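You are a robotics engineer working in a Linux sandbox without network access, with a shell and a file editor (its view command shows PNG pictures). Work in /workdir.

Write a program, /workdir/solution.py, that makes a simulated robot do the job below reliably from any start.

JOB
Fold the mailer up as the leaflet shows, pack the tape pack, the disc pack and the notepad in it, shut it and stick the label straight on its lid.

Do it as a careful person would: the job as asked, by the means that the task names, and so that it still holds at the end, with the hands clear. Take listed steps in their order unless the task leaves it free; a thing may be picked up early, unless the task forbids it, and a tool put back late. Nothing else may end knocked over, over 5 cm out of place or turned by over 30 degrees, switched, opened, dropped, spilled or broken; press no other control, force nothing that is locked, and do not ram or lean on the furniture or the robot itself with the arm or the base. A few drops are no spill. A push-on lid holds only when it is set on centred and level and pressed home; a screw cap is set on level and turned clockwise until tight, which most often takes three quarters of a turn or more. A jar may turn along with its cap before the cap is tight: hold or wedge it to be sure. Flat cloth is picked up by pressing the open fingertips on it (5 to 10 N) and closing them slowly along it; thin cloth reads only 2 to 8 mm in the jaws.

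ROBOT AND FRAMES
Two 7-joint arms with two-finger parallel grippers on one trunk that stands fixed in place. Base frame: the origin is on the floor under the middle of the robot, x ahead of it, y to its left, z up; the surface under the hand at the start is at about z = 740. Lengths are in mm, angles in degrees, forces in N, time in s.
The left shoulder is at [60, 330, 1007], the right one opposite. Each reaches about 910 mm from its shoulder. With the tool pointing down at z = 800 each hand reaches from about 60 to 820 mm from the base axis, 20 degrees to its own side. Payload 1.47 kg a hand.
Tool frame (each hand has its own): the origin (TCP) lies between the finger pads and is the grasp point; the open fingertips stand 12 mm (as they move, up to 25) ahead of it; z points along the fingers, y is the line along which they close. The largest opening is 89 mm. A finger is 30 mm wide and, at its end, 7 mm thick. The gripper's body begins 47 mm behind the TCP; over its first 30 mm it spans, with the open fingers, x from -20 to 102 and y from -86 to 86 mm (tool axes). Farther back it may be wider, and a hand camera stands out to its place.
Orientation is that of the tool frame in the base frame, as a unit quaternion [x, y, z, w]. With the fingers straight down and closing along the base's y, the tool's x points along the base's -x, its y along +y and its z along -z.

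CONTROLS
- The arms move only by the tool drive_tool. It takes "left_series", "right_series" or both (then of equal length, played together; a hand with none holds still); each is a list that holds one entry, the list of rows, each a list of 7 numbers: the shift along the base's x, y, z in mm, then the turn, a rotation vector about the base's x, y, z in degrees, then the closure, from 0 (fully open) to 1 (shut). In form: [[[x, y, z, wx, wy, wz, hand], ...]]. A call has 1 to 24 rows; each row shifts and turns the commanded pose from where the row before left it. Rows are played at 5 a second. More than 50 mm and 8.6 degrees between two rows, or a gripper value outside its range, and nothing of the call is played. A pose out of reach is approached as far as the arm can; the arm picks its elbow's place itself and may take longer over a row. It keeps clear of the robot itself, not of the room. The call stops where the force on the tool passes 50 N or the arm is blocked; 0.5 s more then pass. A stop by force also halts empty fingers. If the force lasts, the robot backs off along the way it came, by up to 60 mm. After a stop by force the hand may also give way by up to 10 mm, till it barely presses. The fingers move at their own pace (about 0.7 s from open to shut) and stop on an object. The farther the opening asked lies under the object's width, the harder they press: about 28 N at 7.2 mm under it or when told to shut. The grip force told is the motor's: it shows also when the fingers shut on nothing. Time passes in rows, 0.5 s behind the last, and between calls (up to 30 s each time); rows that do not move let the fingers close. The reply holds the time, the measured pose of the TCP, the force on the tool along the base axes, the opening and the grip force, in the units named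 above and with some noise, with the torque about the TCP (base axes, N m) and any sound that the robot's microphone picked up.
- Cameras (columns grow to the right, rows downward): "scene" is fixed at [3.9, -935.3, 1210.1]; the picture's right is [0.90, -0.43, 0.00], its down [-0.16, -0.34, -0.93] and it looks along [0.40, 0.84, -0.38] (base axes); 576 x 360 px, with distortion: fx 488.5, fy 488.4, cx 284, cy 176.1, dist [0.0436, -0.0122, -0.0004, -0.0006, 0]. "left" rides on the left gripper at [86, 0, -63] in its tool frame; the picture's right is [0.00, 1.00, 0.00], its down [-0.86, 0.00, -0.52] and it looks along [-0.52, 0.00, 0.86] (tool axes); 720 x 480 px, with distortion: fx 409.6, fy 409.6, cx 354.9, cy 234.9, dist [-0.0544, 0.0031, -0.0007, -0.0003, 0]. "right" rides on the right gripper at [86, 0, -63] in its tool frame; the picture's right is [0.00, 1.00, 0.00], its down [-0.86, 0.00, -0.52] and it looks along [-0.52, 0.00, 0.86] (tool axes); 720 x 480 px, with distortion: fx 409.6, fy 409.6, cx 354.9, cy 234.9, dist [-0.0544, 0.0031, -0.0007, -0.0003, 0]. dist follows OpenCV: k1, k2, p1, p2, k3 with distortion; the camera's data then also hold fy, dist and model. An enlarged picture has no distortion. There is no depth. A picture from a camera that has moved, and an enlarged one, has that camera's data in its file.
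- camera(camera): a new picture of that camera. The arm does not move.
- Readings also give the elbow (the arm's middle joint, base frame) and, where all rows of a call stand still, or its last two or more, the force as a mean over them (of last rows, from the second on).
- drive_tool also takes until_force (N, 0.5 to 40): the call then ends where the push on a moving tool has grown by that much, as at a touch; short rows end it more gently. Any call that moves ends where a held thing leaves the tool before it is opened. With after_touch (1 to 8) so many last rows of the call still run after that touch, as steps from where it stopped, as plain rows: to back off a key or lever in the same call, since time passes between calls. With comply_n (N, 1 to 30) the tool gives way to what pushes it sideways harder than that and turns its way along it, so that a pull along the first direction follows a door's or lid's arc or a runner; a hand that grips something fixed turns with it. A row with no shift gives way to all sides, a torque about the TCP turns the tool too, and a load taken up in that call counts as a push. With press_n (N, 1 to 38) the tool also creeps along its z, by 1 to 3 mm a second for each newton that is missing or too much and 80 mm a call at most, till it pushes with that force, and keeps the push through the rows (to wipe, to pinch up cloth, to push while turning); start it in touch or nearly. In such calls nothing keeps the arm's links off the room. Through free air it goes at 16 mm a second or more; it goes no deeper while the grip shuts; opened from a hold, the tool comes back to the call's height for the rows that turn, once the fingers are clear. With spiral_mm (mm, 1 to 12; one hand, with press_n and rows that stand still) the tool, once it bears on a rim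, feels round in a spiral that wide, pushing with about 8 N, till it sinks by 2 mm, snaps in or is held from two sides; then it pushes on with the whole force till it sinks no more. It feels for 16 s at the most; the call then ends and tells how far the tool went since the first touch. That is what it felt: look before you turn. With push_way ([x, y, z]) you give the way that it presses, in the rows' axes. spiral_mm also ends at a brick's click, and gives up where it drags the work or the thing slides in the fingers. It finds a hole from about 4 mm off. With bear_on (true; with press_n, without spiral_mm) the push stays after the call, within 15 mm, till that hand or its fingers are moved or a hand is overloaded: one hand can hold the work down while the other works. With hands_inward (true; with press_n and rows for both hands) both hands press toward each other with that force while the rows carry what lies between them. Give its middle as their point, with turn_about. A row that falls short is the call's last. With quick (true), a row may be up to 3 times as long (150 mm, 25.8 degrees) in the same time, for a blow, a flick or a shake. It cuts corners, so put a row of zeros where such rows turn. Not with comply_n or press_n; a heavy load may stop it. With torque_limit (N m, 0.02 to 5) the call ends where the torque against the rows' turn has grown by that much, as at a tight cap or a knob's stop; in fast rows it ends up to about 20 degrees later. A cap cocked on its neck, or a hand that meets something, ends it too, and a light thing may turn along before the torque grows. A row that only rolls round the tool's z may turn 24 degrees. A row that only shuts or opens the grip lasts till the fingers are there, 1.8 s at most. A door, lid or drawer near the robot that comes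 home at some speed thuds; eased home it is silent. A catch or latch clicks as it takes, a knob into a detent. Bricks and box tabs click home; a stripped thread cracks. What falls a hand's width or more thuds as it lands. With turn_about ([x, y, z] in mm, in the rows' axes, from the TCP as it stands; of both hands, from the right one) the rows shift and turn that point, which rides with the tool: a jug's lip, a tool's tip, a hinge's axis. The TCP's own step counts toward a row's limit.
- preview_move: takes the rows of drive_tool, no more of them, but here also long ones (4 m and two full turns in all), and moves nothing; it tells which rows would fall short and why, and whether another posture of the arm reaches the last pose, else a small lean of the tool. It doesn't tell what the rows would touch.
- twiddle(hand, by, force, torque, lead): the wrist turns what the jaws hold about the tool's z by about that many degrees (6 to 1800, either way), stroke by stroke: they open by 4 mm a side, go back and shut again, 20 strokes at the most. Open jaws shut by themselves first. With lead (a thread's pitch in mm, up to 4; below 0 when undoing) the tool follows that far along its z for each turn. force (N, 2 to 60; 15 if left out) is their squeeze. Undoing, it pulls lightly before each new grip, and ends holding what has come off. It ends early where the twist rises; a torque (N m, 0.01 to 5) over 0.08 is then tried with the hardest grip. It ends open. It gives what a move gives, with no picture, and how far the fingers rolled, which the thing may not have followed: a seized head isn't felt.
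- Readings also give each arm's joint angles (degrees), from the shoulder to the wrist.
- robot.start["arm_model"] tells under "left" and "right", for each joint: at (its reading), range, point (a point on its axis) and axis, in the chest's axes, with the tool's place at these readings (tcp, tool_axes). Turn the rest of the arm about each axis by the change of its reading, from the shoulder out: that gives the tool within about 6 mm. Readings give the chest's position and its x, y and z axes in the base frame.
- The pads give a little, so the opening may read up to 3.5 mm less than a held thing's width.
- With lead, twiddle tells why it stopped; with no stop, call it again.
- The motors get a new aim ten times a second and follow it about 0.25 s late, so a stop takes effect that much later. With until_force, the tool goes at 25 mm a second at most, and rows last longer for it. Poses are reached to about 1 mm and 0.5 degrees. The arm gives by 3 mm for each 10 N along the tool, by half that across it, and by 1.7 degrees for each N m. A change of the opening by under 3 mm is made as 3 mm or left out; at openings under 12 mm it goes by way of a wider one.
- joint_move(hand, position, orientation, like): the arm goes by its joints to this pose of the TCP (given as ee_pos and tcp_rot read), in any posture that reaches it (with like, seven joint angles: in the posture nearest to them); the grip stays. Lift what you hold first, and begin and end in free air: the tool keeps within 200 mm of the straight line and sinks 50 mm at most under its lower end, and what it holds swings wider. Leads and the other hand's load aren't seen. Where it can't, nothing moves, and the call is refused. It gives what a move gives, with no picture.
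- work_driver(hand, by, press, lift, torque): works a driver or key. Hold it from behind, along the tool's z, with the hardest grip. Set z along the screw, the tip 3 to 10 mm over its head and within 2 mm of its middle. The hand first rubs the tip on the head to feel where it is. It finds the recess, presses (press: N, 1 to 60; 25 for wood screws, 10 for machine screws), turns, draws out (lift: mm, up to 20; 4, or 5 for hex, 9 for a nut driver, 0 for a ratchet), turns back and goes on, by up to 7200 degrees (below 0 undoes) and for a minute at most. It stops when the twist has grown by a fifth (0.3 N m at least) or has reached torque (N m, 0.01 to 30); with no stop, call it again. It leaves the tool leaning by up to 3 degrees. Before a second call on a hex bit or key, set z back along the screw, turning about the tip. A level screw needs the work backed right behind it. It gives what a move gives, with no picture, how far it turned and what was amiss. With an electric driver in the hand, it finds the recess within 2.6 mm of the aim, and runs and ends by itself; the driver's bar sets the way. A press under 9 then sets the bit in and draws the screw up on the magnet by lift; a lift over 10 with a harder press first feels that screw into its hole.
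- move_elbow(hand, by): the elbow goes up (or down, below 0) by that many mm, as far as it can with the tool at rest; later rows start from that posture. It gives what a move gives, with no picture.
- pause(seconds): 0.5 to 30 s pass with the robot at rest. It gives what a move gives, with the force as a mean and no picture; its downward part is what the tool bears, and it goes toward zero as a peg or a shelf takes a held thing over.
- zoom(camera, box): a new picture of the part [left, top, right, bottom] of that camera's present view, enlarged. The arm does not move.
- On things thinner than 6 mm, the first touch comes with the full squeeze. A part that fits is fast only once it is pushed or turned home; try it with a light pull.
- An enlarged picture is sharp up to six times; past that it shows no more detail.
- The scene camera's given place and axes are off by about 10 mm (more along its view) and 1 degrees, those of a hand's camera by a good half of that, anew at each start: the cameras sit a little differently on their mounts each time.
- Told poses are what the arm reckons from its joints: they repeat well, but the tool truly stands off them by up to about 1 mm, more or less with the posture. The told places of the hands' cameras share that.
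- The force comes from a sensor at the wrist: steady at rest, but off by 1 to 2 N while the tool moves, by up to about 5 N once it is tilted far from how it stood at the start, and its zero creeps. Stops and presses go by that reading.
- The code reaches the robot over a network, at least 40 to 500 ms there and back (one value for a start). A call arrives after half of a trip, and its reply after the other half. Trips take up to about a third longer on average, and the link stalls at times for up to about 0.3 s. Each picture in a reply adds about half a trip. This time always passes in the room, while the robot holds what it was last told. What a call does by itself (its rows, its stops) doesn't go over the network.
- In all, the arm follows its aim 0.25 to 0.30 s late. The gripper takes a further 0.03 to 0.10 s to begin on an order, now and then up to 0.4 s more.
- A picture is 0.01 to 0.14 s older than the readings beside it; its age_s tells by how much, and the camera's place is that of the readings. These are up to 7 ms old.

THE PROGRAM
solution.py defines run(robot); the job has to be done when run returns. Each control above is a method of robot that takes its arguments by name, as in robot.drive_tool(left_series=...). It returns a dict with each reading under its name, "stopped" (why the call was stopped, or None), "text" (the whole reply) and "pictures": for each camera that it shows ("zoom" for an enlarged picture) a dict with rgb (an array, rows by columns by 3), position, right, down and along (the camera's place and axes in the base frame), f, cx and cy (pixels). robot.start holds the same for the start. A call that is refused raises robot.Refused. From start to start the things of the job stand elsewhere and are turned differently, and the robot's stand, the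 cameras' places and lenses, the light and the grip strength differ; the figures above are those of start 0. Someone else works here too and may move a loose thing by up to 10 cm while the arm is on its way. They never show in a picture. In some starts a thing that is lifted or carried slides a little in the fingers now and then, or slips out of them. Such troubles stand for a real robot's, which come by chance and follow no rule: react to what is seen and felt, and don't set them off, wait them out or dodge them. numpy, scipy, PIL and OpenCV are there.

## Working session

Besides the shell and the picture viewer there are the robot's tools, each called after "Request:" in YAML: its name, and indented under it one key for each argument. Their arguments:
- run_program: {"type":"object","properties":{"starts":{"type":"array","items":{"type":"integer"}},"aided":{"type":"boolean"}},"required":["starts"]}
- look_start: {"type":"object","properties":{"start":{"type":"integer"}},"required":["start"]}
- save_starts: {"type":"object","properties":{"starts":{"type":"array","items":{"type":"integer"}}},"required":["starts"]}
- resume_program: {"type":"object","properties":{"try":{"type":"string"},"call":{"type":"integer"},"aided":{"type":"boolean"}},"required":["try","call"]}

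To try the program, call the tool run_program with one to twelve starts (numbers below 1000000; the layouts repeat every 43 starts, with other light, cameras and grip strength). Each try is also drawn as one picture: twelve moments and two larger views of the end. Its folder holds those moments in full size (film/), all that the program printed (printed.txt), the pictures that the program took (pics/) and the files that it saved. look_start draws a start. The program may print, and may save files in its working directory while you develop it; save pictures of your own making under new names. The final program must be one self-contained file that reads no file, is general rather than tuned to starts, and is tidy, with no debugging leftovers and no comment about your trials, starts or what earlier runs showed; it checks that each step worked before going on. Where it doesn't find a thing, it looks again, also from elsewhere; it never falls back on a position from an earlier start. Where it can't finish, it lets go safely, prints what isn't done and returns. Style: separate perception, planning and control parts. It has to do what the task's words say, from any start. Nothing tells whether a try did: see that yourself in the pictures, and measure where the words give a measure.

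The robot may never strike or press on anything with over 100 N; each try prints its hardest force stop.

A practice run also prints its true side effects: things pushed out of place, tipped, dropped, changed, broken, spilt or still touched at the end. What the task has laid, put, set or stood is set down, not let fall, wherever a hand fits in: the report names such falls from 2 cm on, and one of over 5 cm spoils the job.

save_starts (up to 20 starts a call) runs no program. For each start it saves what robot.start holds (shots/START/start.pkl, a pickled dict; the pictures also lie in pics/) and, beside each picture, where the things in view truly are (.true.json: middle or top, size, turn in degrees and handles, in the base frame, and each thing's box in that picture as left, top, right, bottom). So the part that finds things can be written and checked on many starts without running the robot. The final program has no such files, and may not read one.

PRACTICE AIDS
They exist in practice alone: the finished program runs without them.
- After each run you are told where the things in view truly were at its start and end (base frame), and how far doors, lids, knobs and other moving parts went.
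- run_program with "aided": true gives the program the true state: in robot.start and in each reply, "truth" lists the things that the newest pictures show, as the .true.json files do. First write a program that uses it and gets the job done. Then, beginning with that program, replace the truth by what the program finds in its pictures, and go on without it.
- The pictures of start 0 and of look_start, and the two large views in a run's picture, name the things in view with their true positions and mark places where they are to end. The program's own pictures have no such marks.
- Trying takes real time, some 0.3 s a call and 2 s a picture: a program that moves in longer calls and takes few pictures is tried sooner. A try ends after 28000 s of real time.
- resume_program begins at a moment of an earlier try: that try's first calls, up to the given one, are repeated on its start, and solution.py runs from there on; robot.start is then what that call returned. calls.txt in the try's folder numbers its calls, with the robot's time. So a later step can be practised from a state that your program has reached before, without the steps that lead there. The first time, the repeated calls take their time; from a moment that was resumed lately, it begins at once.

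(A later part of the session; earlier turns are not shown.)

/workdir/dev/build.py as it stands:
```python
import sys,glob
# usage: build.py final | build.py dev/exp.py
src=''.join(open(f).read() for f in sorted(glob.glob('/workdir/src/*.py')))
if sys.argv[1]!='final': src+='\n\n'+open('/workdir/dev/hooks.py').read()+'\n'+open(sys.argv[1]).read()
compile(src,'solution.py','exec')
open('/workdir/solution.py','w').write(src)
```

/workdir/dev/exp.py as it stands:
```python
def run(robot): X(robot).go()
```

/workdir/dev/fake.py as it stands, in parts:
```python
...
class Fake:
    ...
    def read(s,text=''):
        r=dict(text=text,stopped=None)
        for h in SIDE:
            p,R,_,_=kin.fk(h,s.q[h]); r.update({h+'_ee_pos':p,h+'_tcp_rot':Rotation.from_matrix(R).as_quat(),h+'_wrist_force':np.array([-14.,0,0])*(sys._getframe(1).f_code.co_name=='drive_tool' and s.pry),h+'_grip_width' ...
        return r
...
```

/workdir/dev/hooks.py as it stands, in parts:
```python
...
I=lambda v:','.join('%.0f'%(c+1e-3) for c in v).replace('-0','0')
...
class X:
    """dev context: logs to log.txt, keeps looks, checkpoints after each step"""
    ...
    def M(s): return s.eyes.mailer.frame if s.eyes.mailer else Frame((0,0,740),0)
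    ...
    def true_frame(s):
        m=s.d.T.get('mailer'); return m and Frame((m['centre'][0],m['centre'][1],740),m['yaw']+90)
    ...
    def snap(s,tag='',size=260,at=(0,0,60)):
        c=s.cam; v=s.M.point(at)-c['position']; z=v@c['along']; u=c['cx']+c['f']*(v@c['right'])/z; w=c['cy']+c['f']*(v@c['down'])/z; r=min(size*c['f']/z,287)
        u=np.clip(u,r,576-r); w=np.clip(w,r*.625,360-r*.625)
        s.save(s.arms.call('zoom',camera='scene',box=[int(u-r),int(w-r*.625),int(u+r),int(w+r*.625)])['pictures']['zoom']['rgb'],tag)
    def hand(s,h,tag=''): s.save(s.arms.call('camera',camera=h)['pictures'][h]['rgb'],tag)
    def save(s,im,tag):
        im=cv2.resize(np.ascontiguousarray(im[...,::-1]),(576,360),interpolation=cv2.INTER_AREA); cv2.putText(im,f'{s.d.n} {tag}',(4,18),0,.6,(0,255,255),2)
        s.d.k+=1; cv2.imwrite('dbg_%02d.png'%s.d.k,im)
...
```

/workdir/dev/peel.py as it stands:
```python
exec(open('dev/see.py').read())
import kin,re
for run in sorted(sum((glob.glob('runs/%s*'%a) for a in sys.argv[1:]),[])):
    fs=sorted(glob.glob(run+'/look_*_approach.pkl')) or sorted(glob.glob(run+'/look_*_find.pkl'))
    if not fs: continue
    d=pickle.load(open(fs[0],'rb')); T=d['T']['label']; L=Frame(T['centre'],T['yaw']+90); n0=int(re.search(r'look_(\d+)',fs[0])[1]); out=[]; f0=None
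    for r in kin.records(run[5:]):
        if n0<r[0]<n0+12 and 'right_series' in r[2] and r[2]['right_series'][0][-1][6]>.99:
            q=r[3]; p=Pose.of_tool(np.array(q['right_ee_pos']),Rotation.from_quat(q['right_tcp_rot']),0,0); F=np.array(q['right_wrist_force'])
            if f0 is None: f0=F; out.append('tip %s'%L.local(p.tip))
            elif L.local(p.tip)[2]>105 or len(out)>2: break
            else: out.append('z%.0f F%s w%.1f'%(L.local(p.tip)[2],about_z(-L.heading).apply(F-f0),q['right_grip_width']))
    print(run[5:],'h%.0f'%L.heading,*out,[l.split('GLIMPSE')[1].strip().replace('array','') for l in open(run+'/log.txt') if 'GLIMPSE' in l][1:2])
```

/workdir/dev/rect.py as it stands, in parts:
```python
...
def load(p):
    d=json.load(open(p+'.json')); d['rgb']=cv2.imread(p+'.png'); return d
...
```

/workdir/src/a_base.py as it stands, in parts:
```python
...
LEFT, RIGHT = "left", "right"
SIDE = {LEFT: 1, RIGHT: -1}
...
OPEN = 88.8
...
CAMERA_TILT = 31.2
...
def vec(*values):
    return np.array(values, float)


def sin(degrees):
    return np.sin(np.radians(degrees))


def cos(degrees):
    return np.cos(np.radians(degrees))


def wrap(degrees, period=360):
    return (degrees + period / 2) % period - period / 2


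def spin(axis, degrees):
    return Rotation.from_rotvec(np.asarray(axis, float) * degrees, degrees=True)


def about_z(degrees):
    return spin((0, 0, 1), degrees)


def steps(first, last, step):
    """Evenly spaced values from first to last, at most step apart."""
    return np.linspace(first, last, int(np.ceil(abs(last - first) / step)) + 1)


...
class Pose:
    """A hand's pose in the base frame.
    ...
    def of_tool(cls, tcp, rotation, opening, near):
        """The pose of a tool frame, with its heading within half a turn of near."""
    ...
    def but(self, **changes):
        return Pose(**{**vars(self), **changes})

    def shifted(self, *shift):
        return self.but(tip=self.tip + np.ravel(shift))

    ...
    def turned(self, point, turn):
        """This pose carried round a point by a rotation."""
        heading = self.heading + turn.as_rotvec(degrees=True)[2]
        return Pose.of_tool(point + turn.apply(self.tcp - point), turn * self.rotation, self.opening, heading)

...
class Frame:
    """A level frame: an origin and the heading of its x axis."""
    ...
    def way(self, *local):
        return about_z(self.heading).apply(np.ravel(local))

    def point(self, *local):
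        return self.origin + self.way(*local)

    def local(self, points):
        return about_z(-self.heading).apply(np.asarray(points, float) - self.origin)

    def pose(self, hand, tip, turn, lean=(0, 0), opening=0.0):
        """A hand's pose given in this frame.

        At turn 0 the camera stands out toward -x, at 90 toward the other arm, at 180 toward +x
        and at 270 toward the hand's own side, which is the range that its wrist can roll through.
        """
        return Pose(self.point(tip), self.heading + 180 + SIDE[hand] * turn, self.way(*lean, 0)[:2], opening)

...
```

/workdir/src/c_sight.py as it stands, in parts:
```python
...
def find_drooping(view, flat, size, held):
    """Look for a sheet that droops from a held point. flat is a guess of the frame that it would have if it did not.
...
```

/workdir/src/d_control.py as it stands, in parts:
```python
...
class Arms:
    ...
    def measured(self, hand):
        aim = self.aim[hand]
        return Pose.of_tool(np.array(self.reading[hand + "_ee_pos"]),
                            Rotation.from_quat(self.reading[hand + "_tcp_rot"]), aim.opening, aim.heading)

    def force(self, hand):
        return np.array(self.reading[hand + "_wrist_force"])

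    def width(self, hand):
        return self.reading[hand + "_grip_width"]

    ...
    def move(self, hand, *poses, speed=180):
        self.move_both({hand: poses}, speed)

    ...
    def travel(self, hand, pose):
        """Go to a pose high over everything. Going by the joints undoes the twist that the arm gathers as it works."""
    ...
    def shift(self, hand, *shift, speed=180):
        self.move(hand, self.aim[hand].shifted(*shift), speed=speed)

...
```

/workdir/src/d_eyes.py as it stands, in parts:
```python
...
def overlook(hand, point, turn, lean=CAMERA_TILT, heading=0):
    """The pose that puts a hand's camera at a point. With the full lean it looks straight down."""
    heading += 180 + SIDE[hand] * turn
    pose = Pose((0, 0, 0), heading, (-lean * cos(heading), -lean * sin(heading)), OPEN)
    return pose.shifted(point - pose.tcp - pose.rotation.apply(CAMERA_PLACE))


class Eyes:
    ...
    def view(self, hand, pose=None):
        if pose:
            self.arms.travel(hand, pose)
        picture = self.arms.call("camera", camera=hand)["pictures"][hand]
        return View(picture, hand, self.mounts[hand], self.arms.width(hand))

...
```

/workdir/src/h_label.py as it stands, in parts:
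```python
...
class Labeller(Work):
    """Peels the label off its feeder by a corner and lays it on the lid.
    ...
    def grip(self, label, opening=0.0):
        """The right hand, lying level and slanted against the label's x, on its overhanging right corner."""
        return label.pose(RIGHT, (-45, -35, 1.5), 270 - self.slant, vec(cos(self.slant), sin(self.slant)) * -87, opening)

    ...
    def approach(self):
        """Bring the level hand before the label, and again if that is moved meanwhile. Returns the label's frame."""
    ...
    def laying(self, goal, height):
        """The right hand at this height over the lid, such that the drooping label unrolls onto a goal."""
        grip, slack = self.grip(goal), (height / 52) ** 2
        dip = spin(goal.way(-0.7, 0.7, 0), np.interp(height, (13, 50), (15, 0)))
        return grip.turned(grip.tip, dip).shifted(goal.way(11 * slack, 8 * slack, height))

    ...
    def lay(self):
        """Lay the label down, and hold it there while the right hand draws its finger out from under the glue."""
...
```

```bash
cd /workdir; python3 - <<'E'
import pickle,cv2,numpy as np
ims=[]
for f in ('071_start106/look_340_approach','071_start106/look_350_fetch','071_start103/look_339_fetch','071_start106/look_389_press_on'):
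    try: d=pickle.load(open('runs/'+f+'.pkl','rb'))
    except Exception as e: print(e); ims.append(np.zeros((480,720,3),np.uint8)); continue
    ims.append(np.ascontiguousarray(d['pic']['rgb'][...,::-1])); print(d['T']['label'])
cv2.imwrite('v/m.png',np.vstack([np.hstack(ims[:2]),np.hstack(ims[2:])]))
E
python3 dev/peel.py 066 069 071
```

```text
{'name': 'label', 'centre': [434.0, -459.0, 815.0], 'size': [100.0, 92.0, 0.0], 'yaw': -83.0, 'tilt': 0, 'foot_top_z': [814.0, 816.0]}
{'name': 'label', 'centre': [468.0, -85.0, 890.0], 'size': [100.0, 92.0, 0.0], 'yaw': -82.0, 'tilt': 39, 'foot_top_z': [853.0, 927.0]}
{'name': 'label', 'centre': [468.0, -82.0, 911.0], 'size': [100.0, 92.0, 0.0], 'yaw': -86.0, 'tilt': 25, 'foot_top_z': [886.0, 935.0]}
{'name': 'label', 'centre': [421.0, -387.0, 785.0], 'size': [100.0, 92.0, 0.0], 'yaw': 37.0, 'tilt': 103, 'foot_top_z': [740.0, 830.0]}
066_start50 h-19 tip [-48.9 -35.9   1.5] z49 F[ 1.2 -0.5 -1.4] w0.5 z71 F[ 1.6 -0.4 -1.5] w0.5 ["droop (([-0.2, -0.3]), '0.5')"]
066_start56 h-37 tip [-52.  -38.2   2.2] z47 F[-3.3 -3.1 -7.9] w5.9 z72 F[-0.2 -0.  -0.5] w1.1 ['droop None']
066_start73 h26 tip [-49.  -38.7   1.8] z49 F[ 0.4  0.2 -0.9] w0.4 z71 F[ 0.1  0.3 -0.6] w0.4 ["droop (([-0.8,  2.3]), '1.6')"]
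066_start78 h-15 tip [-50.1 -39.5   2. ] z49 F[ 3.1  0.5 -1.5] w0.4 z71 F[ 3.1  0.2 -1.7] w0.4 ["droop (([1.4, 2.3]), '1.9')"]
066_start83 h22 tip [-48.7 -36.    1.5] z50 F[ 0.3  0.2 -1.1] w0.3 z72 F[ 0.1 -0.1 -1.2] w0.3 ["droop (([-1.1, -1. ]), '1.3')"]
066_start88 h-17 tip [-49.9 -37.9   1.2] z49 F[ 0.1  0.3 -1.8] w0.5 z71 F[ 0.5  0.3 -2. ] w0.5 ["droop (([ 0.4, -0.1]), '1.0')"]
069_start56 h-37 tip [-47.6 -35.4   1.8] z50 F[ 0.1 -0.2 -1.2] w0.3 z72 F[ 0.2 -0.2 -1.1] w0.3 ["droop (([ 3.1, -1.2]), '1.6')"]
071_start101 h-23 tip [-46.2 -35.5   1.8] z50 F[ 2.6  1.5 -0.5] w0.0 z72 F[ 2.2  1.8 -0.3] w0.0 ["droop (([ 1.2, -0.4]), '-0.9')"]
071_start102 h-15 tip [-44.9 -36.7   1.7] z49 F[ 1.7  4.7 -2.1] w0.4 z71 F[ 1.9  4.4 -2. ] w0.4 ["droop (([-1.3,  1.1]), '1.7')"]
071_start103 h7 tip [-47.4 -35.1   1.4] z49 F[-0.6  0.7 -0.6] w0.4 z72 F[-0.4  0.7 -0.7] w0.4 ["droop (([1.4, 1.2]), '1.1')"]
071_start106 h7 tip [-45.4 -37.7   1.9] z50 F[ 1.9  1.6 -0.3] w0.8 z71 F[ 1.9  1.6 -0.5] w1.1 ["droop (([3.7, 4.2]), '0.0')"]
071_start125 h16 tip [-44.3 -34.7   1.8] z49 F[-0.2 -0.  -0.8] w0.3 z71 F[-0.8  0.3 -1. ] w0.3 ["droop (([-2.8, -1.2]), '1.2')"]
071_start94 h-12 tip [-43.5 -36.5   2. ] z50 F[-2.9  3.   0.1] w0.4 z72 F[-2.6  2.6  0.2] w0.4 ["droop (([-0.9,  0.8]), '1.2')"]
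```

View /workdir/v/m.png

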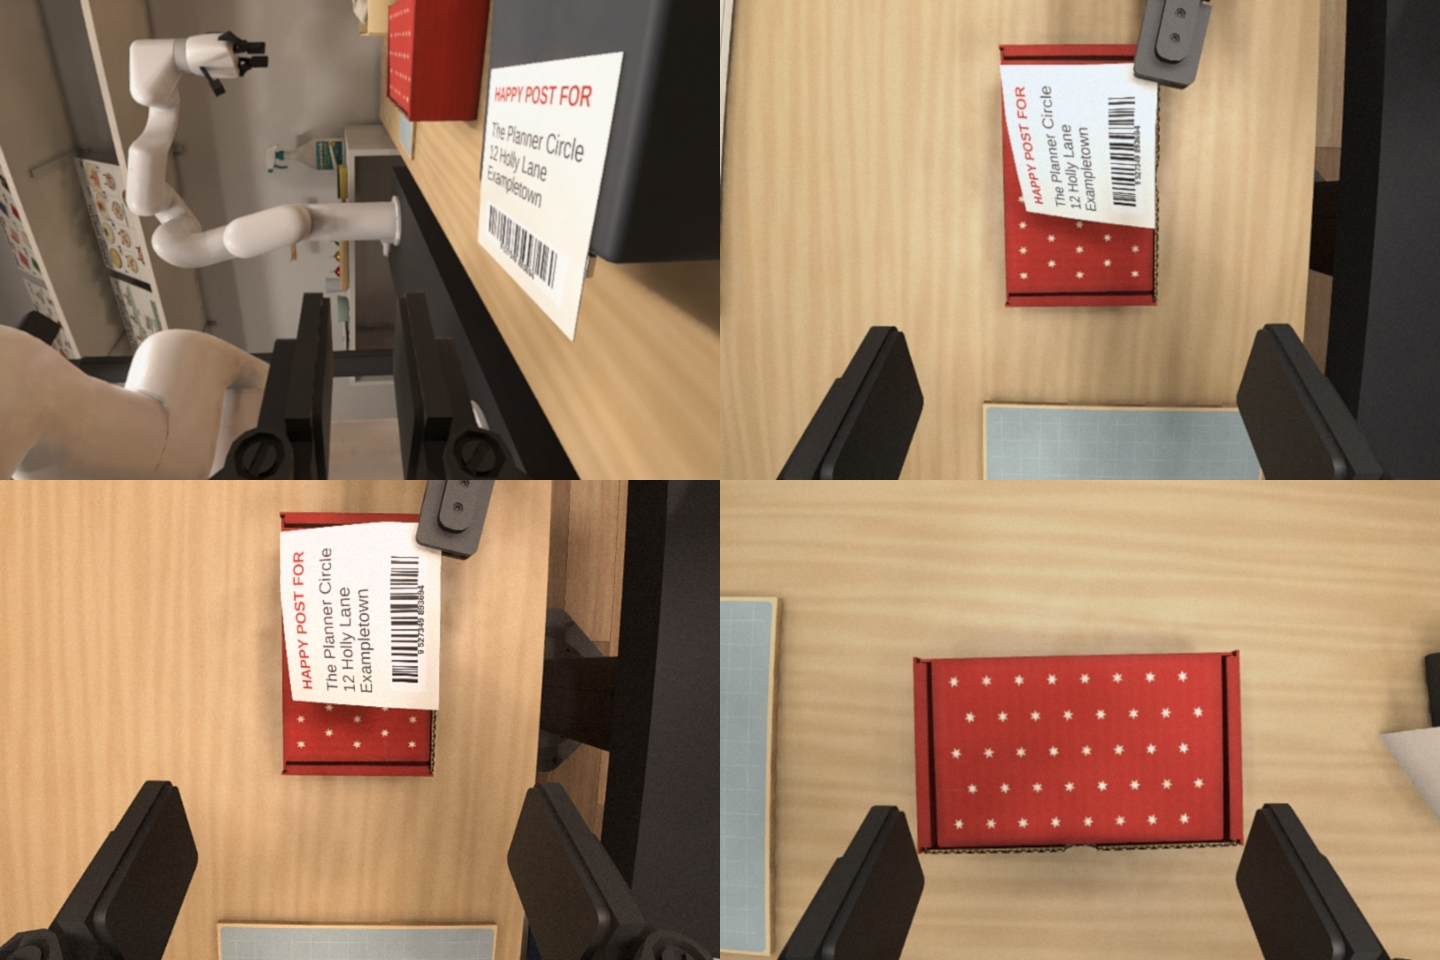

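```bash
cd /workdir; sed -n '/^def paper_at/,/^class /p;/^def find_drooping/,/^$/p' src/c_sight.py | head -70; cat dev/see.py; cat dev/kin.py | head -20
```

```text
def paper_at(view, point):
    """The patch of white paper that a picture shows at a point, with its print filled in, or None."""
    column, row = map(int, view.pixels(point))
    red, yellow, bright = tints(cv2.GaussianBlur(view.rgb, (0, 0), 1))
    near = np.s_[row - 25:row + 25, column - 25:column + 25]
    blank = bright[near] >= np.median(bright[near])
    own_red, own_yellow, own_bright = (np.median(tint[near][blank]) for tint in (red, yellow, bright))
    if own_red > 0.3:
        return None
    white = (red < 0.3) & (yellow < own_yellow + 0.12) & (bright > 0.68 * own_bright)
    white = cv2.morphologyEx(white.astype(np.uint8), cv2.MORPH_OPEN, np.ones((3, 3)))
    outlines = [outline for outline in cv2.findContours(white, cv2.RETR_EXTERNAL, cv2.CHAIN_APPROX_NONE)[0]
                if cv2.pointPolygonTest(outline, (column, row), False) > 0 and cv2.contourArea(outline) > 3000]
    return cv2.fillPoly(np.zeros_like(white), outlines, 1) > 0 if outlines else None


def find_drooping(view, flat, size, held):
def find_drooping(view, flat, size, held):
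    """Look for a sheet that droops from a held point. flat is a guess of the frame that it would have if it did not.
    """Look for a sheet that droops from a held point. flat is a guess of the frame that it would have if it did not.


    Returns the better frame that fits its outline, or None if no sheet hangs there.
    """
    paper = paper_at(view, flat.origin + 0.4 * (held - flat.origin) - (0, 0, 12))
    if paper is None:
        return None
    outside = signed_distances(paper)
    edge = both_faces(rim(mirrored([(-size[0] / 2, size[1] / 2), (size[0] / 2, size[1] / 2)]))[:, 0])[0]
    edge = edge[np.linalg.norm(edge - flat.local(held), axis=1) > 25]
    usual, spread = vec(0, 0, 0, 40, 10, 12), vec(8, 8, 10, 15, 15, 10)

    def misses(values):
        x, y, turn, way, slope, curl = values
        points = flat.point(x, y, 0) + about_z(flat.heading + turn).apply(edge)
        along = flat.way(cos(way), sin(way), 0)
        length = np.maximum((points - held) @ along, 0)[:, None]
        dip = slope + curl * length / 100
        points += length * ((cos(dip) - 1) * along - sin(dip) * (0, 0, 1))
        return np.r_[view.sample(outside, view.pixels(points)[None])[0], 1.5 * (values - usual) / spread]

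    def slopes(values):
        return np.stack([(misses(values + step) - misses(values - step)) / 2 / step.sum()
                         for step in np.diag(spread / 20)], 1)

    fits = [least_squares(misses, usual + (0, 0, 0, 0, steeper, 0), slopes, loss="soft_l1", x_scale=spread, max_nfev=40)
            for steeper in (0, 20, 50)]
    x, y, turn = min(fits, key=lambda fit: fit.cost).x[:3]
    return Frame(flat.point(x, y, 0), flat.heading + turn)


def taken_places(views, frame, half, pitch):
    """A plan of the table, true where the pictures show something other than its bare top or the mailer."""
    seen = bare = 0
    for view in views:
        rgb, shown = view.plan(frame, half, pitch)
        seen, bare = seen + shown, bare + (shown & (is_table(rgb) | is_card(rgb)))
    closed = cv2.morphologyEx((bare < 0.35 * seen).astype(np.uint8), cv2.MORPH_CLOSE, np.ones((3, 3)))
    return cv2.morphologyEx(closed, cv2.MORPH_OPEN, np.ones((5, 5))) > 0
import sys,pickle,glob,time; sys.path.insert(0,'/workdir/dev')
for _f in sorted(glob.glob('/workdir/src/*.py')): exec(open(_f).read())
np.set_printoptions(precision=1,suppress=True,linewidth=200)
def looks(run,pat=''):
    return [pickle.load(open(f,'rb')) for f in sorted(glob.glob(f'/workdir/runs/{run}/look_*{pat}*.pkl'))]
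def mk(d,mounts=None):
    h=d['hand']; return View(d['pic'],h,(mounts or d.get('mounts') or {}).get(h,np.zeros(6)),d['reading'][h+'_grip_width'])
def draw(v,m=None,rects=(),text=''):
    im=np.ascontiguousarray(v.rgb[...,::-1].astype(np.uint8)); im[v.clear==0]//=2
    if m is not None:
        for faces in m.placed(CORNERS): cv2.polylines(im,[np.clip(v.pixels(faces[1])*8,-1e5,1e5).astype(np.int32)],True,(255,255,0),1,cv2.LINE_AA,3)
    for F,sz in rects:
        P=np.array([F.point(a*sz[0]/2,b*sz[1]/2,0) for a,b in((1,1),(1,-1),(-1,-1),(-1,1))]); cv2.polylines(im,[(v.pixels(P)*8).astype(np.int32)],True,(255,0,255),1,cv2.LINE_AA,3)
    cv2.putText(im,text,(6,24),0,.8,(0,255,255),2)
    return im
def sheet(ims,n=3,k=.75):
    ims=list(ims)
    while len(ims)%n: ims.append(ims[0]*0)
    cv2.imwrite('/workdir/v/m.png',cv2.resize(np.vstack([np.hstack(ims[i:i+n]) for i in range(0,len(ims),n)]),None,fx=k,fy=k,interpolation=cv2.INTER_AREA))
"""replica of the robot's IK"""
import pickle,numpy as np,cv2
from scipy.spatial.transform import Rotation
AM=pickle.load(open('/workdir/shots/5/start.pkl','rb'))['arm_model']
AM={h:{k:np.array(v,float) for k,v in m.items()} for h,m in AM.items() if h in('left','right')}
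for m in AM.values(): m['axis']/=np.linalg.norm(m['axis'],axis=1,keepdims=True)
def fk(h,q):
    m=AM[h]; R=np.eye(3); p=np.array([0,0,1007.]); ax=np.empty((7,3)); pt=np.empty((7,3)); d=np.radians(q-m['at'])
    for i in range(7):
        a=m['axis'][i]; c=m['point'][i]; ax[i]=R@a; pt[i]=R@c+p
        r=cv2.Rodrigues(a*d[i])[0]; p=p+R@(c-r@c); R=R@r
    return R@m['tcp']+p,R@m['tool_axes'].T,ax,pt
def solve(h,q,tp,tR,P):
    lo,hi=AM[h]['range'].T
    for it in range(P.get('n',12)):
        p,R,ax,pt=fk(h,q); e=np.r_[(tp-p)/1000,cv2.Rodrigues(tR@R.T)[0].ravel()*P.get('rw',.3)]
        if it and np.abs(e).max()<2e-4: break
        J=np.vstack([np.cross(ax,p-pt).T/1000,ax.T*P.get('rw',.3)])
        w=np.array(P.get('w',[1]*7),float)
        d=w*(J.T@np.linalg.solve((J*w)@J.T+P.get('damp',1e-4)*np.eye(6),e))
```

```bash
cd /workdir
cat > dev/exp_a.py <<'E'
def run(robot):
    x=X(robot,resume=('071_start106','8')); a=x.arms; e=x.eyes; L=Labeller(a,e,x.site)
    for h in SIDE: a.aim[h]=a.measured(h).but(opening=0 if h==RIGHT else OPEN); a.aim[h]=a.measured(h)
    goal=L.goal; aim=Frame(goal.point(-3.7,-4.2,0),goal.heading)
    a.aim[RIGHT]=Pose.of_tool(np.array(a.reading['right_ee_pos']),Rotation.from_quat(a.reading['right_tcp_rot']),0,L.grip(goal).heading)
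    a.travel(LEFT,overlook(LEFT,goal.point(-10,190,90),270,-25,goal.heading))
    def show(t):
        x.snap(t,130,(0,-20,110)); x.hand(LEFT,t); T=x.d.T['label']; print(t,I(a.force(RIGHT)),a.width(RIGHT),T['tilt'],T['foot_top_z'],I(goal.local(T['centre'])))
    show('110')
    for h0,h1 in((110,90),(90,70),(70,50),(50,30),(30,13)):
        a.move(RIGHT,*[L.laying(aim,h) for h in steps(min(h0,90),h1,4)],speed=25); show(str(h1))
E
cat > dev/dbg.py <<'E'
import sys,glob,cv2,numpy as np
# dbg.py RUN [cols] [scale] [slice]
fs=sorted(glob.glob(f'/workdir/runs/{sys.argv[1]}*/dbg_*.png')); n=int(sys.argv[2]) if len(sys.argv)>2 else 4; k=float(sys.argv[3]) if len(sys.argv)>3 else .7
if len(sys.argv)>4: fs=eval('fs[%s]'%sys.argv[4])
ims=[cv2.imread(f) for f in fs]
while len(ims)%n: ims.append(ims[0]*0)
cv2.imwrite('/workdir/v/m.png',cv2.resize(np.vstack([np.hstack(ims[i:i+n]) for i in range(0,len(ims),n)]),None,fx=k,fy=k,interpolation=cv2.INTER_AREA))
E
python3 dev/build.py dev/exp_a.py
```

```text
(no output)
```

Request:
resume_program:
  try: "071_start106"
  call: 350
  aided: true

```text
start 106: the program ran to its end; ended at 762 s after 20 calls; force stops 0; side effects: parcel label is still touched; picture: runs/072_start106/film.png
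truly, at the start (base frame, mm): mailer middle [407.0, -138.0, 741.0], turned -62.0 degrees; tape pack middle [318.0, 242.0, 756.0], turned -89.0 degrees; mailer inside top [410.0, -136.0, 743.0], turned -62.0 degrees; disc pack middle [418.0, 239.0, 756.0], turned -96.0 degrees; notepad middle [518.0, 236.0, 756.0], turned -87.0 degrees; label middle [434.0, -459.0, 815.0], turned -83.0 degrees; goods board middle [418.0, 239.0, 744.0], turned -92.0 degrees; mailer left lid wing middle [522.0, 59.0, 741.0], turned to 0.0 degrees (shut 90.0, open 0.0); mailer left back ear middle [431.0, 20.0, 741.0], turned to 0.0 degrees (shut 90.0, open 0.0); mailer left inner wall middle [303.0, 55.0, 741.0], turned to 0.0 degrees (shut 90.0, open 0.0); mailer right front ear middle [382.0, -296.0, 741.0], turned to -0.0 degrees (shut 90.0, open 0.0); mailer left wall top middle [322.0, 20.0, 741.0], turned to 0.0 degrees (shut 90.0, open 0.0); mailer right outer wall middle [473.0, -261.0, 741.0], turned to 0.0 degrees (shut 90.0, open 0.0); mailer front wall middle [321.0, -184.0, 741.0], turned to 0.0 degrees (shut 90.0, open 0.0); mailer right wall top middle [492.0, -296.0, 741.0], turned to 0.0 degrees (shut 90.0, open 0.0); mailer left outer wall middle [340.0, -15.0, 741.0], turned to 0.0 degrees (shut 90.0, open 0.0)
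truly, at the end (base frame, mm): label middle [460.0, -88.0, 827.0], turned -79.0 degrees; mailer right wall top middle [471.0, -172.0, 814.0], turned to 90.9 degrees (shut 90.0, open 0.0); mailer left wall top middle [459.0, 28.0, 814.0], turned to 91.0 degrees (shut 90.0, open 0.0); mailer right lid wing middle [472.0, -162.0, 785.0], turned to 92.9 degrees (shut 90.0, open 0.0); mailer right outer wall middle [471.0, -175.0, 778.0], turned to 89.6 degrees (shut 90.0, open 0.0); mailer lid middle [466.0, -72.0, 812.0], turned to 91.5 degrees (shut 90.0, open 0.0); mailer left lid wing middle [461.0, 19.0, 785.0], turned to 92.5 degrees (shut 90.0, open 0.0); mailer front wall middle [403.0, -75.0, 778.0], turned to 89.4 degrees (shut 90.0, open 0.0); mailer tuck flap middle [406.0, -75.0, 777.0], turned to 88.1 degrees (shut 90.0, open 0.0); mailer left inner wall middle [459.0, 25.0, 778.0], turned to 88.4 degrees (shut 90.0, open 0.0); mailer left outer wall middle [459.0, 32.0, 778.0], turned to 89.6 degrees (shut 90.0, open 0.0); mailer back wall middle [526.0, -68.0, 778.0], turned to 90.7 degrees (shut 90.0, open 0.0); goods board middle [417.0, 240.0, 744.0], turned -91.0 degrees; label feeder middle [471.0, -454.0, 777.0], turned -83.0 degrees
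truly, parts that move: mailer left lid wing turns from 90 (shut) to 0 (open) degrees: 0 at the start, -0.1 to 156.9 on the way, 92.5 at the end; mailer left back ear turns from 90 (shut) to 0 (open) degrees: 0 at the start, -19.8 to 154.9 on the way, 89.6 at the end; mailer left inner wall turns from 90 (shut) to 0 (open) degrees: 0 at the start, 0 to 109.4 on the way, 88.4 at the end; mailer right front ear turns from 90 (shut) to 0 (open) degrees: -0 at the start, -35.5 to 144.6 on the way, 89.5 at the end; mailer left wall top turns from 90 (shut) to 0 (open) degrees: 0 at the start, 0 to 98.2 on the way, 91 at the end; mailer right outer wall turns from 90 (shut) to 0 (open) degrees: 0 at the start, 0 to 90.2 on the way, 89.6 at the end; mailer front wall turns from 90 (shut) to 0 (open) degrees: 0 at the start, 0 to 150.1 on the way, 89.4 at the end; mailer right wall top turns from 90 (shut) to 0 (open) degrees: 0 at the start, -0.2 to 98 on the way, 90.9 at the end
110 0,0,1 1.6 42 [849.0, 927.0] 1,3,73
90 0,0,1 1.6 42 [827.0, 907.0] 26,14,52
70 0,0,1 1.9 38 [816.0, 888.0] 15,6,37
50 0,0,1 1.9 29 [814.0, 868.0] 6,3,26
30 0,0,1 1.9 11 [814.0, 849.0] -4,2,16
13 -2,-1,20 3.2 2 [812.0, 842.0] -7,2,12
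```

```bash
cd /workdir; python3 dev/dbg.py 072 4 .8
```

```text
(no output)
```

View /workdir/v/m.png

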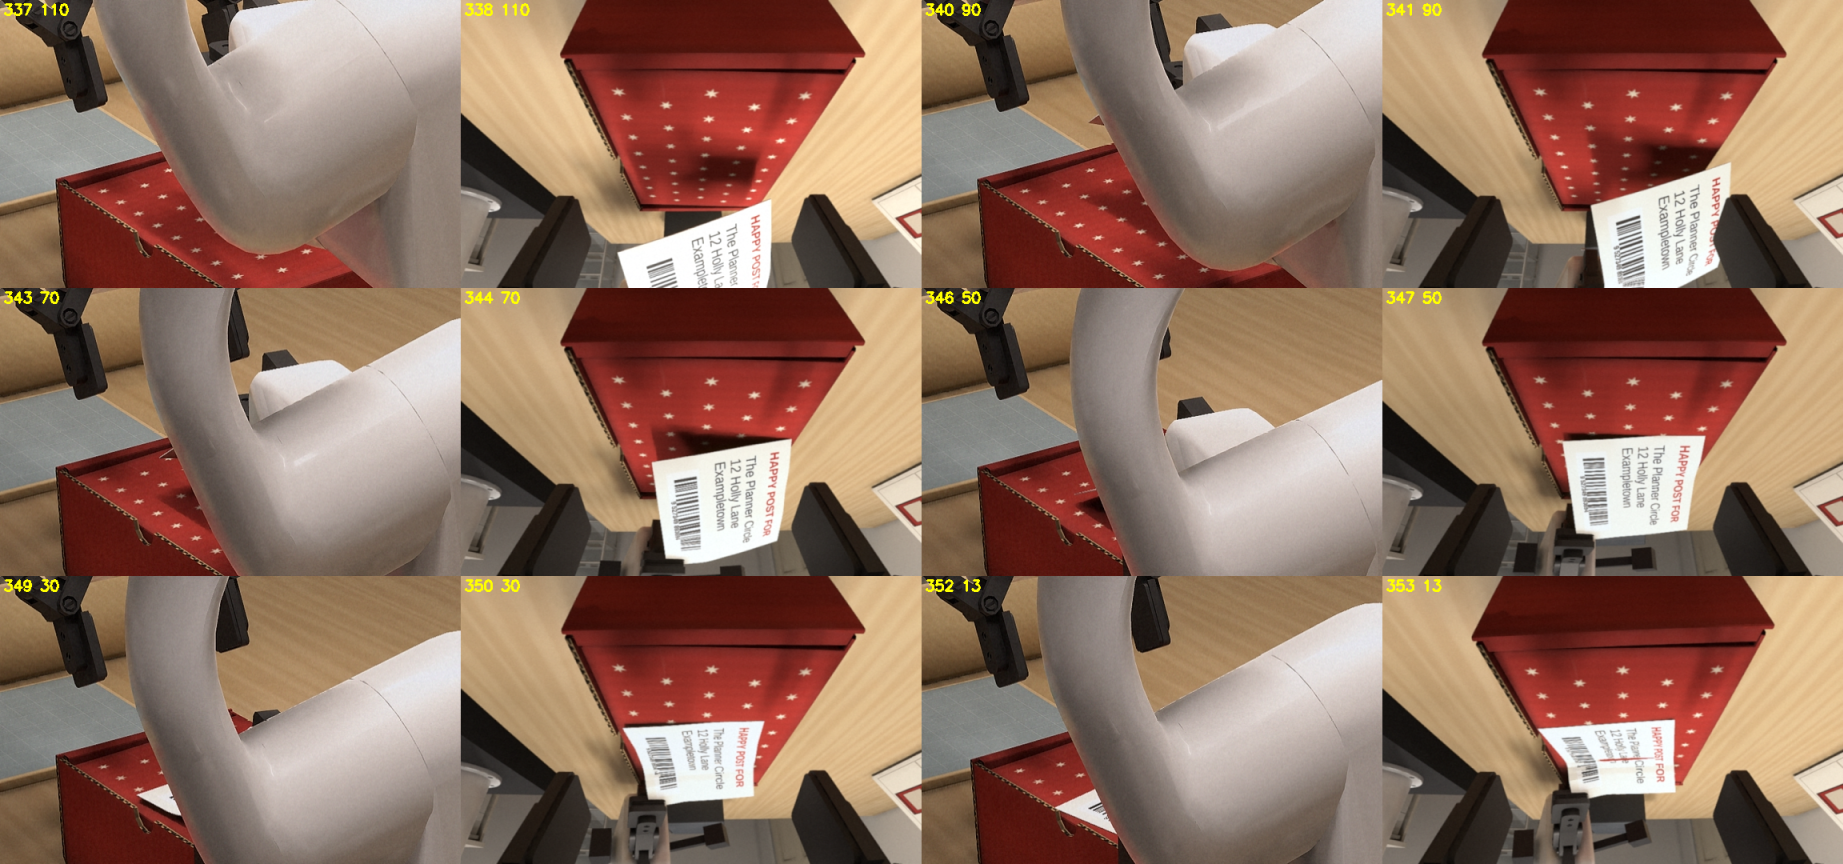

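```bash
cd /workdir; cat > dev/exp_peel.py <<'E'
Q=open('/workdir/v/par.txt').read().strip().split('\n'); open('/workdir/v/par.txt','w').write('\n'.join(Q[1:]+Q[:1]))
TIP,TILT,RUN=eval(Q[0])
def run(robot):
    x=X(robot,resume=(RUN,'8')); a=x.arms; e=x.eyes; L=Labeller(a,e,x.site); T=x.d.T['label']; label=Frame(T['centre'],T['yaw']+90)
    L.slant=np.interp(wrap(label.heading),(10,30),(78,70))
    L.grip=lambda label,opening=0.0: label.pose(RIGHT,(*TIP,1.5),270-L.slant,vec(cos(L.slant),sin(L.slant))*-87,opening)
    L.find=lambda: (a.travel(RIGHT,overlook(RIGHT,label.point(90,-42,220),270-L.slant,0,label.heading)),label)[1]; e.glimpse=lambda *r:True
    L.approach(); grip=L.grip(label); a.move(RIGHT,L.grip(label,18),speed=40); f0=a.force(RIGHT); a.move(RIGHT,grip,grip,grip); out=[]
    def at(z):
        ahead=z*z/60 if z<20 else 6.7+0.6*(z-20)
        return grip.turned(grip.tip,spin(label.way(-.4,.9,0),TILT*np.interp(z,(0,20,55,80),(0,1,1,0)))).shifted(label.way(.9*ahead,.4*ahead,z))
    zs=[0,6,12,18,24,32,40,50,60,80]
    note=lambda z:out.append('%d:%s/%.1f'%(z,I(about_z(-label.heading).apply(a.force(RIGHT)-f0)),a.width(RIGHT))); note(0)
    for z0,z1 in zip(zs,zs[1:]):
        a.move(RIGHT,*[at(z) for z in steps(z0,z1,2)[1:]],speed=20); note(z1)
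    a.shift(RIGHT,0,0,20); goal=L.goal; flat=Frame(goal.point(4,8,110),goal.heading); a.move(RIGHT,L.grip(flat),speed=100)
    v=e.view(LEFT,overlook(LEFT,flat.point(0,22,220),90,25,goal.heading)); s=find_drooping(v,flat,(92,100),flat.point(TIP[0]+7,TIP[1]-3,0)); T=x.d.T['label']
    x.save(v.rgb,str(TIP))
    print(TIP,TILT,*out,s and (flat.local(s.origin)[:2],'%.1f'%(s.heading-flat.heading)),T['tilt'],T['foot_top_z'],a.width(RIGHT))
    aim=Frame(goal.origin,goal.heading-(s.heading-flat.heading)); aim=Frame(aim.point(-flat.local(s.origin)),aim.heading); L.fetch=lambda:aim
    L.lay(); v=e.view(LEFT,overlook(LEFT,goal.point(0,0,260),180,CAMERA_TILT,goal.heading)); x.save(v.rgb,str(TIP)); T=x.d.T['label']; M=x.true_frame()
    print('laid',I(M.local(T['centre'])),T['yaw']+90-M.heading,T['foot_top_z'],'box moved',I(x.M.local(M.origin)))
E
printf '%s\n' "(-45,-35),0,'071_start106'" "(-45,-24),0,'071_start106'" "(-45,-12),0,'071_start106'" > v/par.txt; python3 dev/build.py dev/exp_peel.py; grep CK runs/071_start106/log.txt | tail -2
```

```text
CK 8 333 t 705.0 box 467,-70 1
CK 9 361 t 767.2 box 467,-70 1
```

Request:
resume_program:
  try: "071_start106"
  call: 333
  aided: true

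```text
start 106: the program ran to its end; ended at 777 s after 38 calls; force stops 0; side effects: none; picture: runs/073_start106/film.png
truly, at the start (base frame, mm): mailer middle [407.0, -138.0, 741.0], turned -62.0 degrees; tape pack middle [318.0, 242.0, 756.0], turned -89.0 degrees; mailer inside top [410.0, -136.0, 743.0], turned -62.0 degrees; disc pack middle [418.0, 239.0, 756.0], turned -96.0 degrees; notepad middle [518.0, 236.0, 756.0], turned -87.0 degrees; label middle [434.0, -459.0, 815.0], turned -83.0 degrees; goods board middle [418.0, 239.0, 744.0], turned -92.0 degrees; mailer left lid wing middle [522.0, 59.0, 741.0], turned to 0.0 degrees (shut 90.0, open 0.0); mailer left back ear middle [431.0, 20.0, 741.0], turned to 0.0 degrees (shut 90.0, open 0.0); mailer left inner wall middle [303.0, 55.0, 741.0], turned to 0.0 degrees (shut 90.0, open 0.0); mailer right front ear middle [382.0, -296.0, 741.0], turned to -0.0 degrees (shut 90.0, open 0.0); mailer left wall top middle [322.0, 20.0, 741.0], turned to 0.0 degrees (shut 90.0, open 0.0); mailer right outer wall middle [473.0, -261.0, 741.0], turned to 0.0 degrees (shut 90.0, open 0.0); mailer front wall middle [321.0, -184.0, 741.0], turned to 0.0 degrees (shut 90.0, open 0.0); mailer right wall top middle [492.0, -296.0, 741.0], turned to 0.0 degrees (shut 90.0, open 0.0); mailer left outer wall middle [340.0, -15.0, 741.0], turned to 0.0 degrees (shut 90.0, open 0.0)
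truly, at the end (base frame, mm): label middle [468.0, -91.0, 814.0], turned -90.0 degrees; mailer lid middle [468.0, -72.0, 812.0], turned to 91.5 degrees (shut 90.0, open 0.0); mailer right wall top middle [469.0, -172.0, 814.0], turned to 90.9 degrees (shut 90.0, open 0.0); mailer front wall middle [406.0, -72.0, 778.0], turned to 89.4 degrees (shut 90.0, open 0.0); mailer tuck flap middle [409.0, -72.0, 777.0], turned to 88.2 degrees (shut 90.0, open 0.0); mailer left wall top middle [466.0, 29.0, 814.0], turned to 91.0 degrees (shut 90.0, open 0.0); mailer right lid wing middle [470.0, -162.0, 785.0], turned to 92.9 degrees (shut 90.0, open 0.0); mailer right inner wall middle [468.0, -168.0, 778.0], turned to 88.5 degrees (shut 90.0, open 0.0); mailer right outer wall middle [469.0, -175.0, 778.0], turned to 89.6 degrees (shut 90.0, open 0.0); mailer back wall middle [529.0, -71.0, 778.0], turned to 90.7 degrees (shut 90.0, open 0.0); mailer left lid wing middle [468.0, 19.0, 785.0], turned to 92.5 degrees (shut 90.0, open 0.0); mailer left inner wall middle [466.0, 25.0, 778.0], turned to 88.4 degrees (shut 90.0, open 0.0); mailer left outer wall middle [466.0, 32.0, 778.0], turned to 89.6 degrees (shut 90.0, open 0.0); goods board middle [417.0, 240.0, 744.0], turned -91.0 degrees; label feeder middle [471.0, -455.0, 777.0], turned -83.0 degrees
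truly, parts that move: mailer left lid wing turns from 90 (shut) to 0 (open) degrees: 0 at the start, -0.1 to 156.9 on the way, 92.5 at the end; mailer left back ear turns from 90 (shut) to 0 (open) degrees: 0 at the start, -19.8 to 154.9 on the way, 89.6 at the end; mailer left inner wall turns from 90 (shut) to 0 (open) degrees: 0 at the start, 0 to 109.4 on the way, 88.4 at the end; mailer right front ear turns from 90 (shut) to 0 (open) degrees: -0 at the start, -35.5 to 144.6 on the way, 89.5 at the end; mailer left wall top turns from 90 (shut) to 0 (open) degrees: 0 at the start, 0 to 98.2 on the way, 91 at the end; mailer right outer wall turns from 90 (shut) to 0 (open) degrees: 0 at the start, 0 to 90.2 on the way, 89.6 at the end; mailer front wall turns from 90 (shut) to 0 (open) degrees: 0 at the start, 0 to 150.1 on the way, 89.4 at the end; mailer right wall top turns from 90 (shut) to 0 (open) degrees: 0 at the start, -0.2 to 98 on the way, 90.9 at the end
[ WARN:0@1255.419] global loadsave.cpp:1063 imwrite_ Unsupported depth image for selected encoder is fallbacked to CV_8U.
(-45, -35) 0 0:0,0,1/0.3 6:1,0,0/0.3 12:0,0,0/0.3 18:0,0,0/0.3 24:0,0,0/0.3 32:0,0,0/0.3 40:0,0,0/0.3 50:0,0,0/0.3 60:0,0,0/0.3 80:0,0,0/0.3 (array([-0.9, -1.3]), '1.1') 25 [888.0, 937.0] 0.3
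laid 1,-19,74 -1.0 [812.0, 816.0] box moved 0,-2,0
```

Request:
resume_program:
  try: "071_start106"
  call: 333
  aided: true

```text
start 106: the program crashed; ended at 757 s after 26 calls; force stops 1, the hardest at 60 N; side effects: parcel label is still touched; picture: runs/074_start106/film.png
truly, at the start (base frame, mm): mailer middle [407.0, -138.0, 741.0], turned -62.0 degrees; tape pack middle [318.0, 242.0, 756.0], turned -89.0 degrees; mailer inside top [410.0, -136.0, 743.0], turned -62.0 degrees; disc pack middle [418.0, 239.0, 756.0], turned -96.0 degrees; notepad middle [518.0, 236.0, 756.0], turned -87.0 degrees; label middle [434.0, -459.0, 815.0], turned -83.0 degrees; goods board middle [418.0, 239.0, 744.0], turned -92.0 degrees; mailer left lid wing middle [522.0, 59.0, 741.0], turned to 0.0 degrees (shut 90.0, open 0.0); mailer left back ear middle [431.0, 20.0, 741.0], turned to 0.0 degrees (shut 90.0, open 0.0); mailer left inner wall middle [303.0, 55.0, 741.0], turned to 0.0 degrees (shut 90.0, open 0.0); mailer right front ear middle [382.0, -296.0, 741.0], turned to -0.0 degrees (shut 90.0, open 0.0); mailer left wall top middle [322.0, 20.0, 741.0], turned to 0.0 degrees (shut 90.0, open 0.0); mailer right outer wall middle [473.0, -261.0, 741.0], turned to 0.0 degrees (shut 90.0, open 0.0); mailer front wall middle [321.0, -184.0, 741.0], turned to 0.0 degrees (shut 90.0, open 0.0); mailer right wall top middle [492.0, -296.0, 741.0], turned to 0.0 degrees (shut 90.0, open 0.0); mailer left outer wall middle [340.0, -15.0, 741.0], turned to 0.0 degrees (shut 90.0, open 0.0)
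truly, at the end (base frame, mm): label middle [478.0, -90.0, 834.0], turned -90.0 degrees; mailer lid middle [468.0, -75.0, 812.0], turned to 91.2 degrees (shut 90.0, open 0.0); mailer right wall top middle [466.0, -175.0, 814.0], turned to 91.2 degrees (shut 90.0, open 0.0); mailer right lid wing middle [467.0, -166.0, 785.0], turned to 92.6 degrees (shut 90.0, open 0.0); mailer right inner wall middle [466.0, -171.0, 778.0], turned to 88.3 degrees (shut 90.0, open 0.0); mailer right outer wall middle [466.0, -178.0, 778.0], turned to 89.6 degrees (shut 90.0, open 0.0); mailer back wall middle [529.0, -76.0, 778.0], turned to 91.0 degrees (shut 90.0, open 0.0); mailer front wall middle [406.0, -74.0, 778.0], turned to 89.3 degrees (shut 90.0, open 0.0); mailer tuck flap middle [409.0, -74.0, 777.0], turned to 88.5 degrees (shut 90.0, open 0.0); mailer left wall top middle [470.0, 25.0, 814.0], turned to 91.0 degrees (shut 90.0, open 0.0); mailer left lid wing middle [471.0, 16.0, 785.0], turned to 92.4 degrees (shut 90.0, open 0.0); mailer left inner wall middle [470.0, 21.0, 778.0], turned to 88.4 degrees (shut 90.0, open 0.0); mailer left outer wall middle [470.0, 29.0, 778.0], turned to 89.6 degrees (shut 90.0, open 0.0); label feeder middle [471.0, -455.0, 777.0], turned -83.0 degrees; goods board middle [417.0, 240.0, 744.0], turned -91.0 degrees; mailer leaflet middle [915.0, -150.0, 873.0], turned -97.0 degrees
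truly, parts that move: mailer left lid wing turns from 90 (shut) to 0 (open) degrees: 0 at the start, 0 to 92.5 on the way, 92.4 at the end; mailer left back ear turns from 90 (shut) to 0 (open) degrees: 0 at the start, 0 to 0 on the way, 0 at the end; mailer left inner wall turns from 90 (shut) to 0 (open) degrees: 0 at the start, 0 to 88.4 on the way, 88.4 at the end; mailer right front ear turns from 90 (shut) to 0 (open) degrees: -0 at the start, -0 to -0 on the way, -0 at the end; mailer left wall top turns from 90 (shut) to 0 (open) degrees: 0 at the start, 0 to 91.1 on the way, 91 at the end; mailer right outer wall turns from 90 (shut) to 0 (open) degrees: 0 at the start, 0 to 89.6 on the way, 89.6 at the end; mailer front wall turns from 90 (shut) to 0 (open) degrees: 0 at the start, 0 to 89.3 on the way, 89.3 at the end; mailer right wall top turns from 90 (shut) to 0 (open) degrees: 0 at the start, 0 to 91.2 on the way, 91.2 at the end
[ WARN:0@55.728] global loadsave.cpp:1063 imwrite_ Unsupported depth image for selected encoder is fallbacked to CV_8U.
(-45, -24) 0 0:-1,-1,0/0.3 6:0,0,0/0.3 12:0,0,0/0.3 18:0,0,0/0.3 24:0,0,0/0.3 32:0,0,0/0.3 40:0,0,0/0.3 50:0,0,0/0.3 60:0,0,0/0.3 80:0,0,0/0.3 (array([-0.4,  0. ]), '1.5') 25 [886.0, 935.0] 0.3
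Traceback (most recent call last):
  File "solution.py", line 1904, in run
    L.lay(); v=e.view(LEFT,overlook(LEFT,goal.point(0,0,260),180,CAMERA_TILT,goal.heading)); x.save(v.rgb,str(TIP)); T=x.d.T['label']; M=x.true_frame()
    ~~~~~^^
  File "solution.py", line 1724, in lay
    arms.move(LEFT, self.dabber(28, 42, 92), self.dabber(8, 12, 12))
    ~~~~~~~~~^^^^^^^^^^^^^^^^^^^^^^^^^^^^^^^^^^^^^^^^^^^^^^^^^^^^^^^
  File "solution.py", line 836, in move
    self.move_both({hand: poses}, speed)
    ~~~~~~~~~~~~~~^^^^^^^^^^^^^^^^^^^^^^
  File "solution.py", line 846, in move_both
    raise Failure("a move was " + stopped)
<run_path>.Failure: a move was stopped in row 23 (right hand): the force on the tool passed its limit at 60 N (the readings are from after the stop); the commanded pose is now the measured one
```

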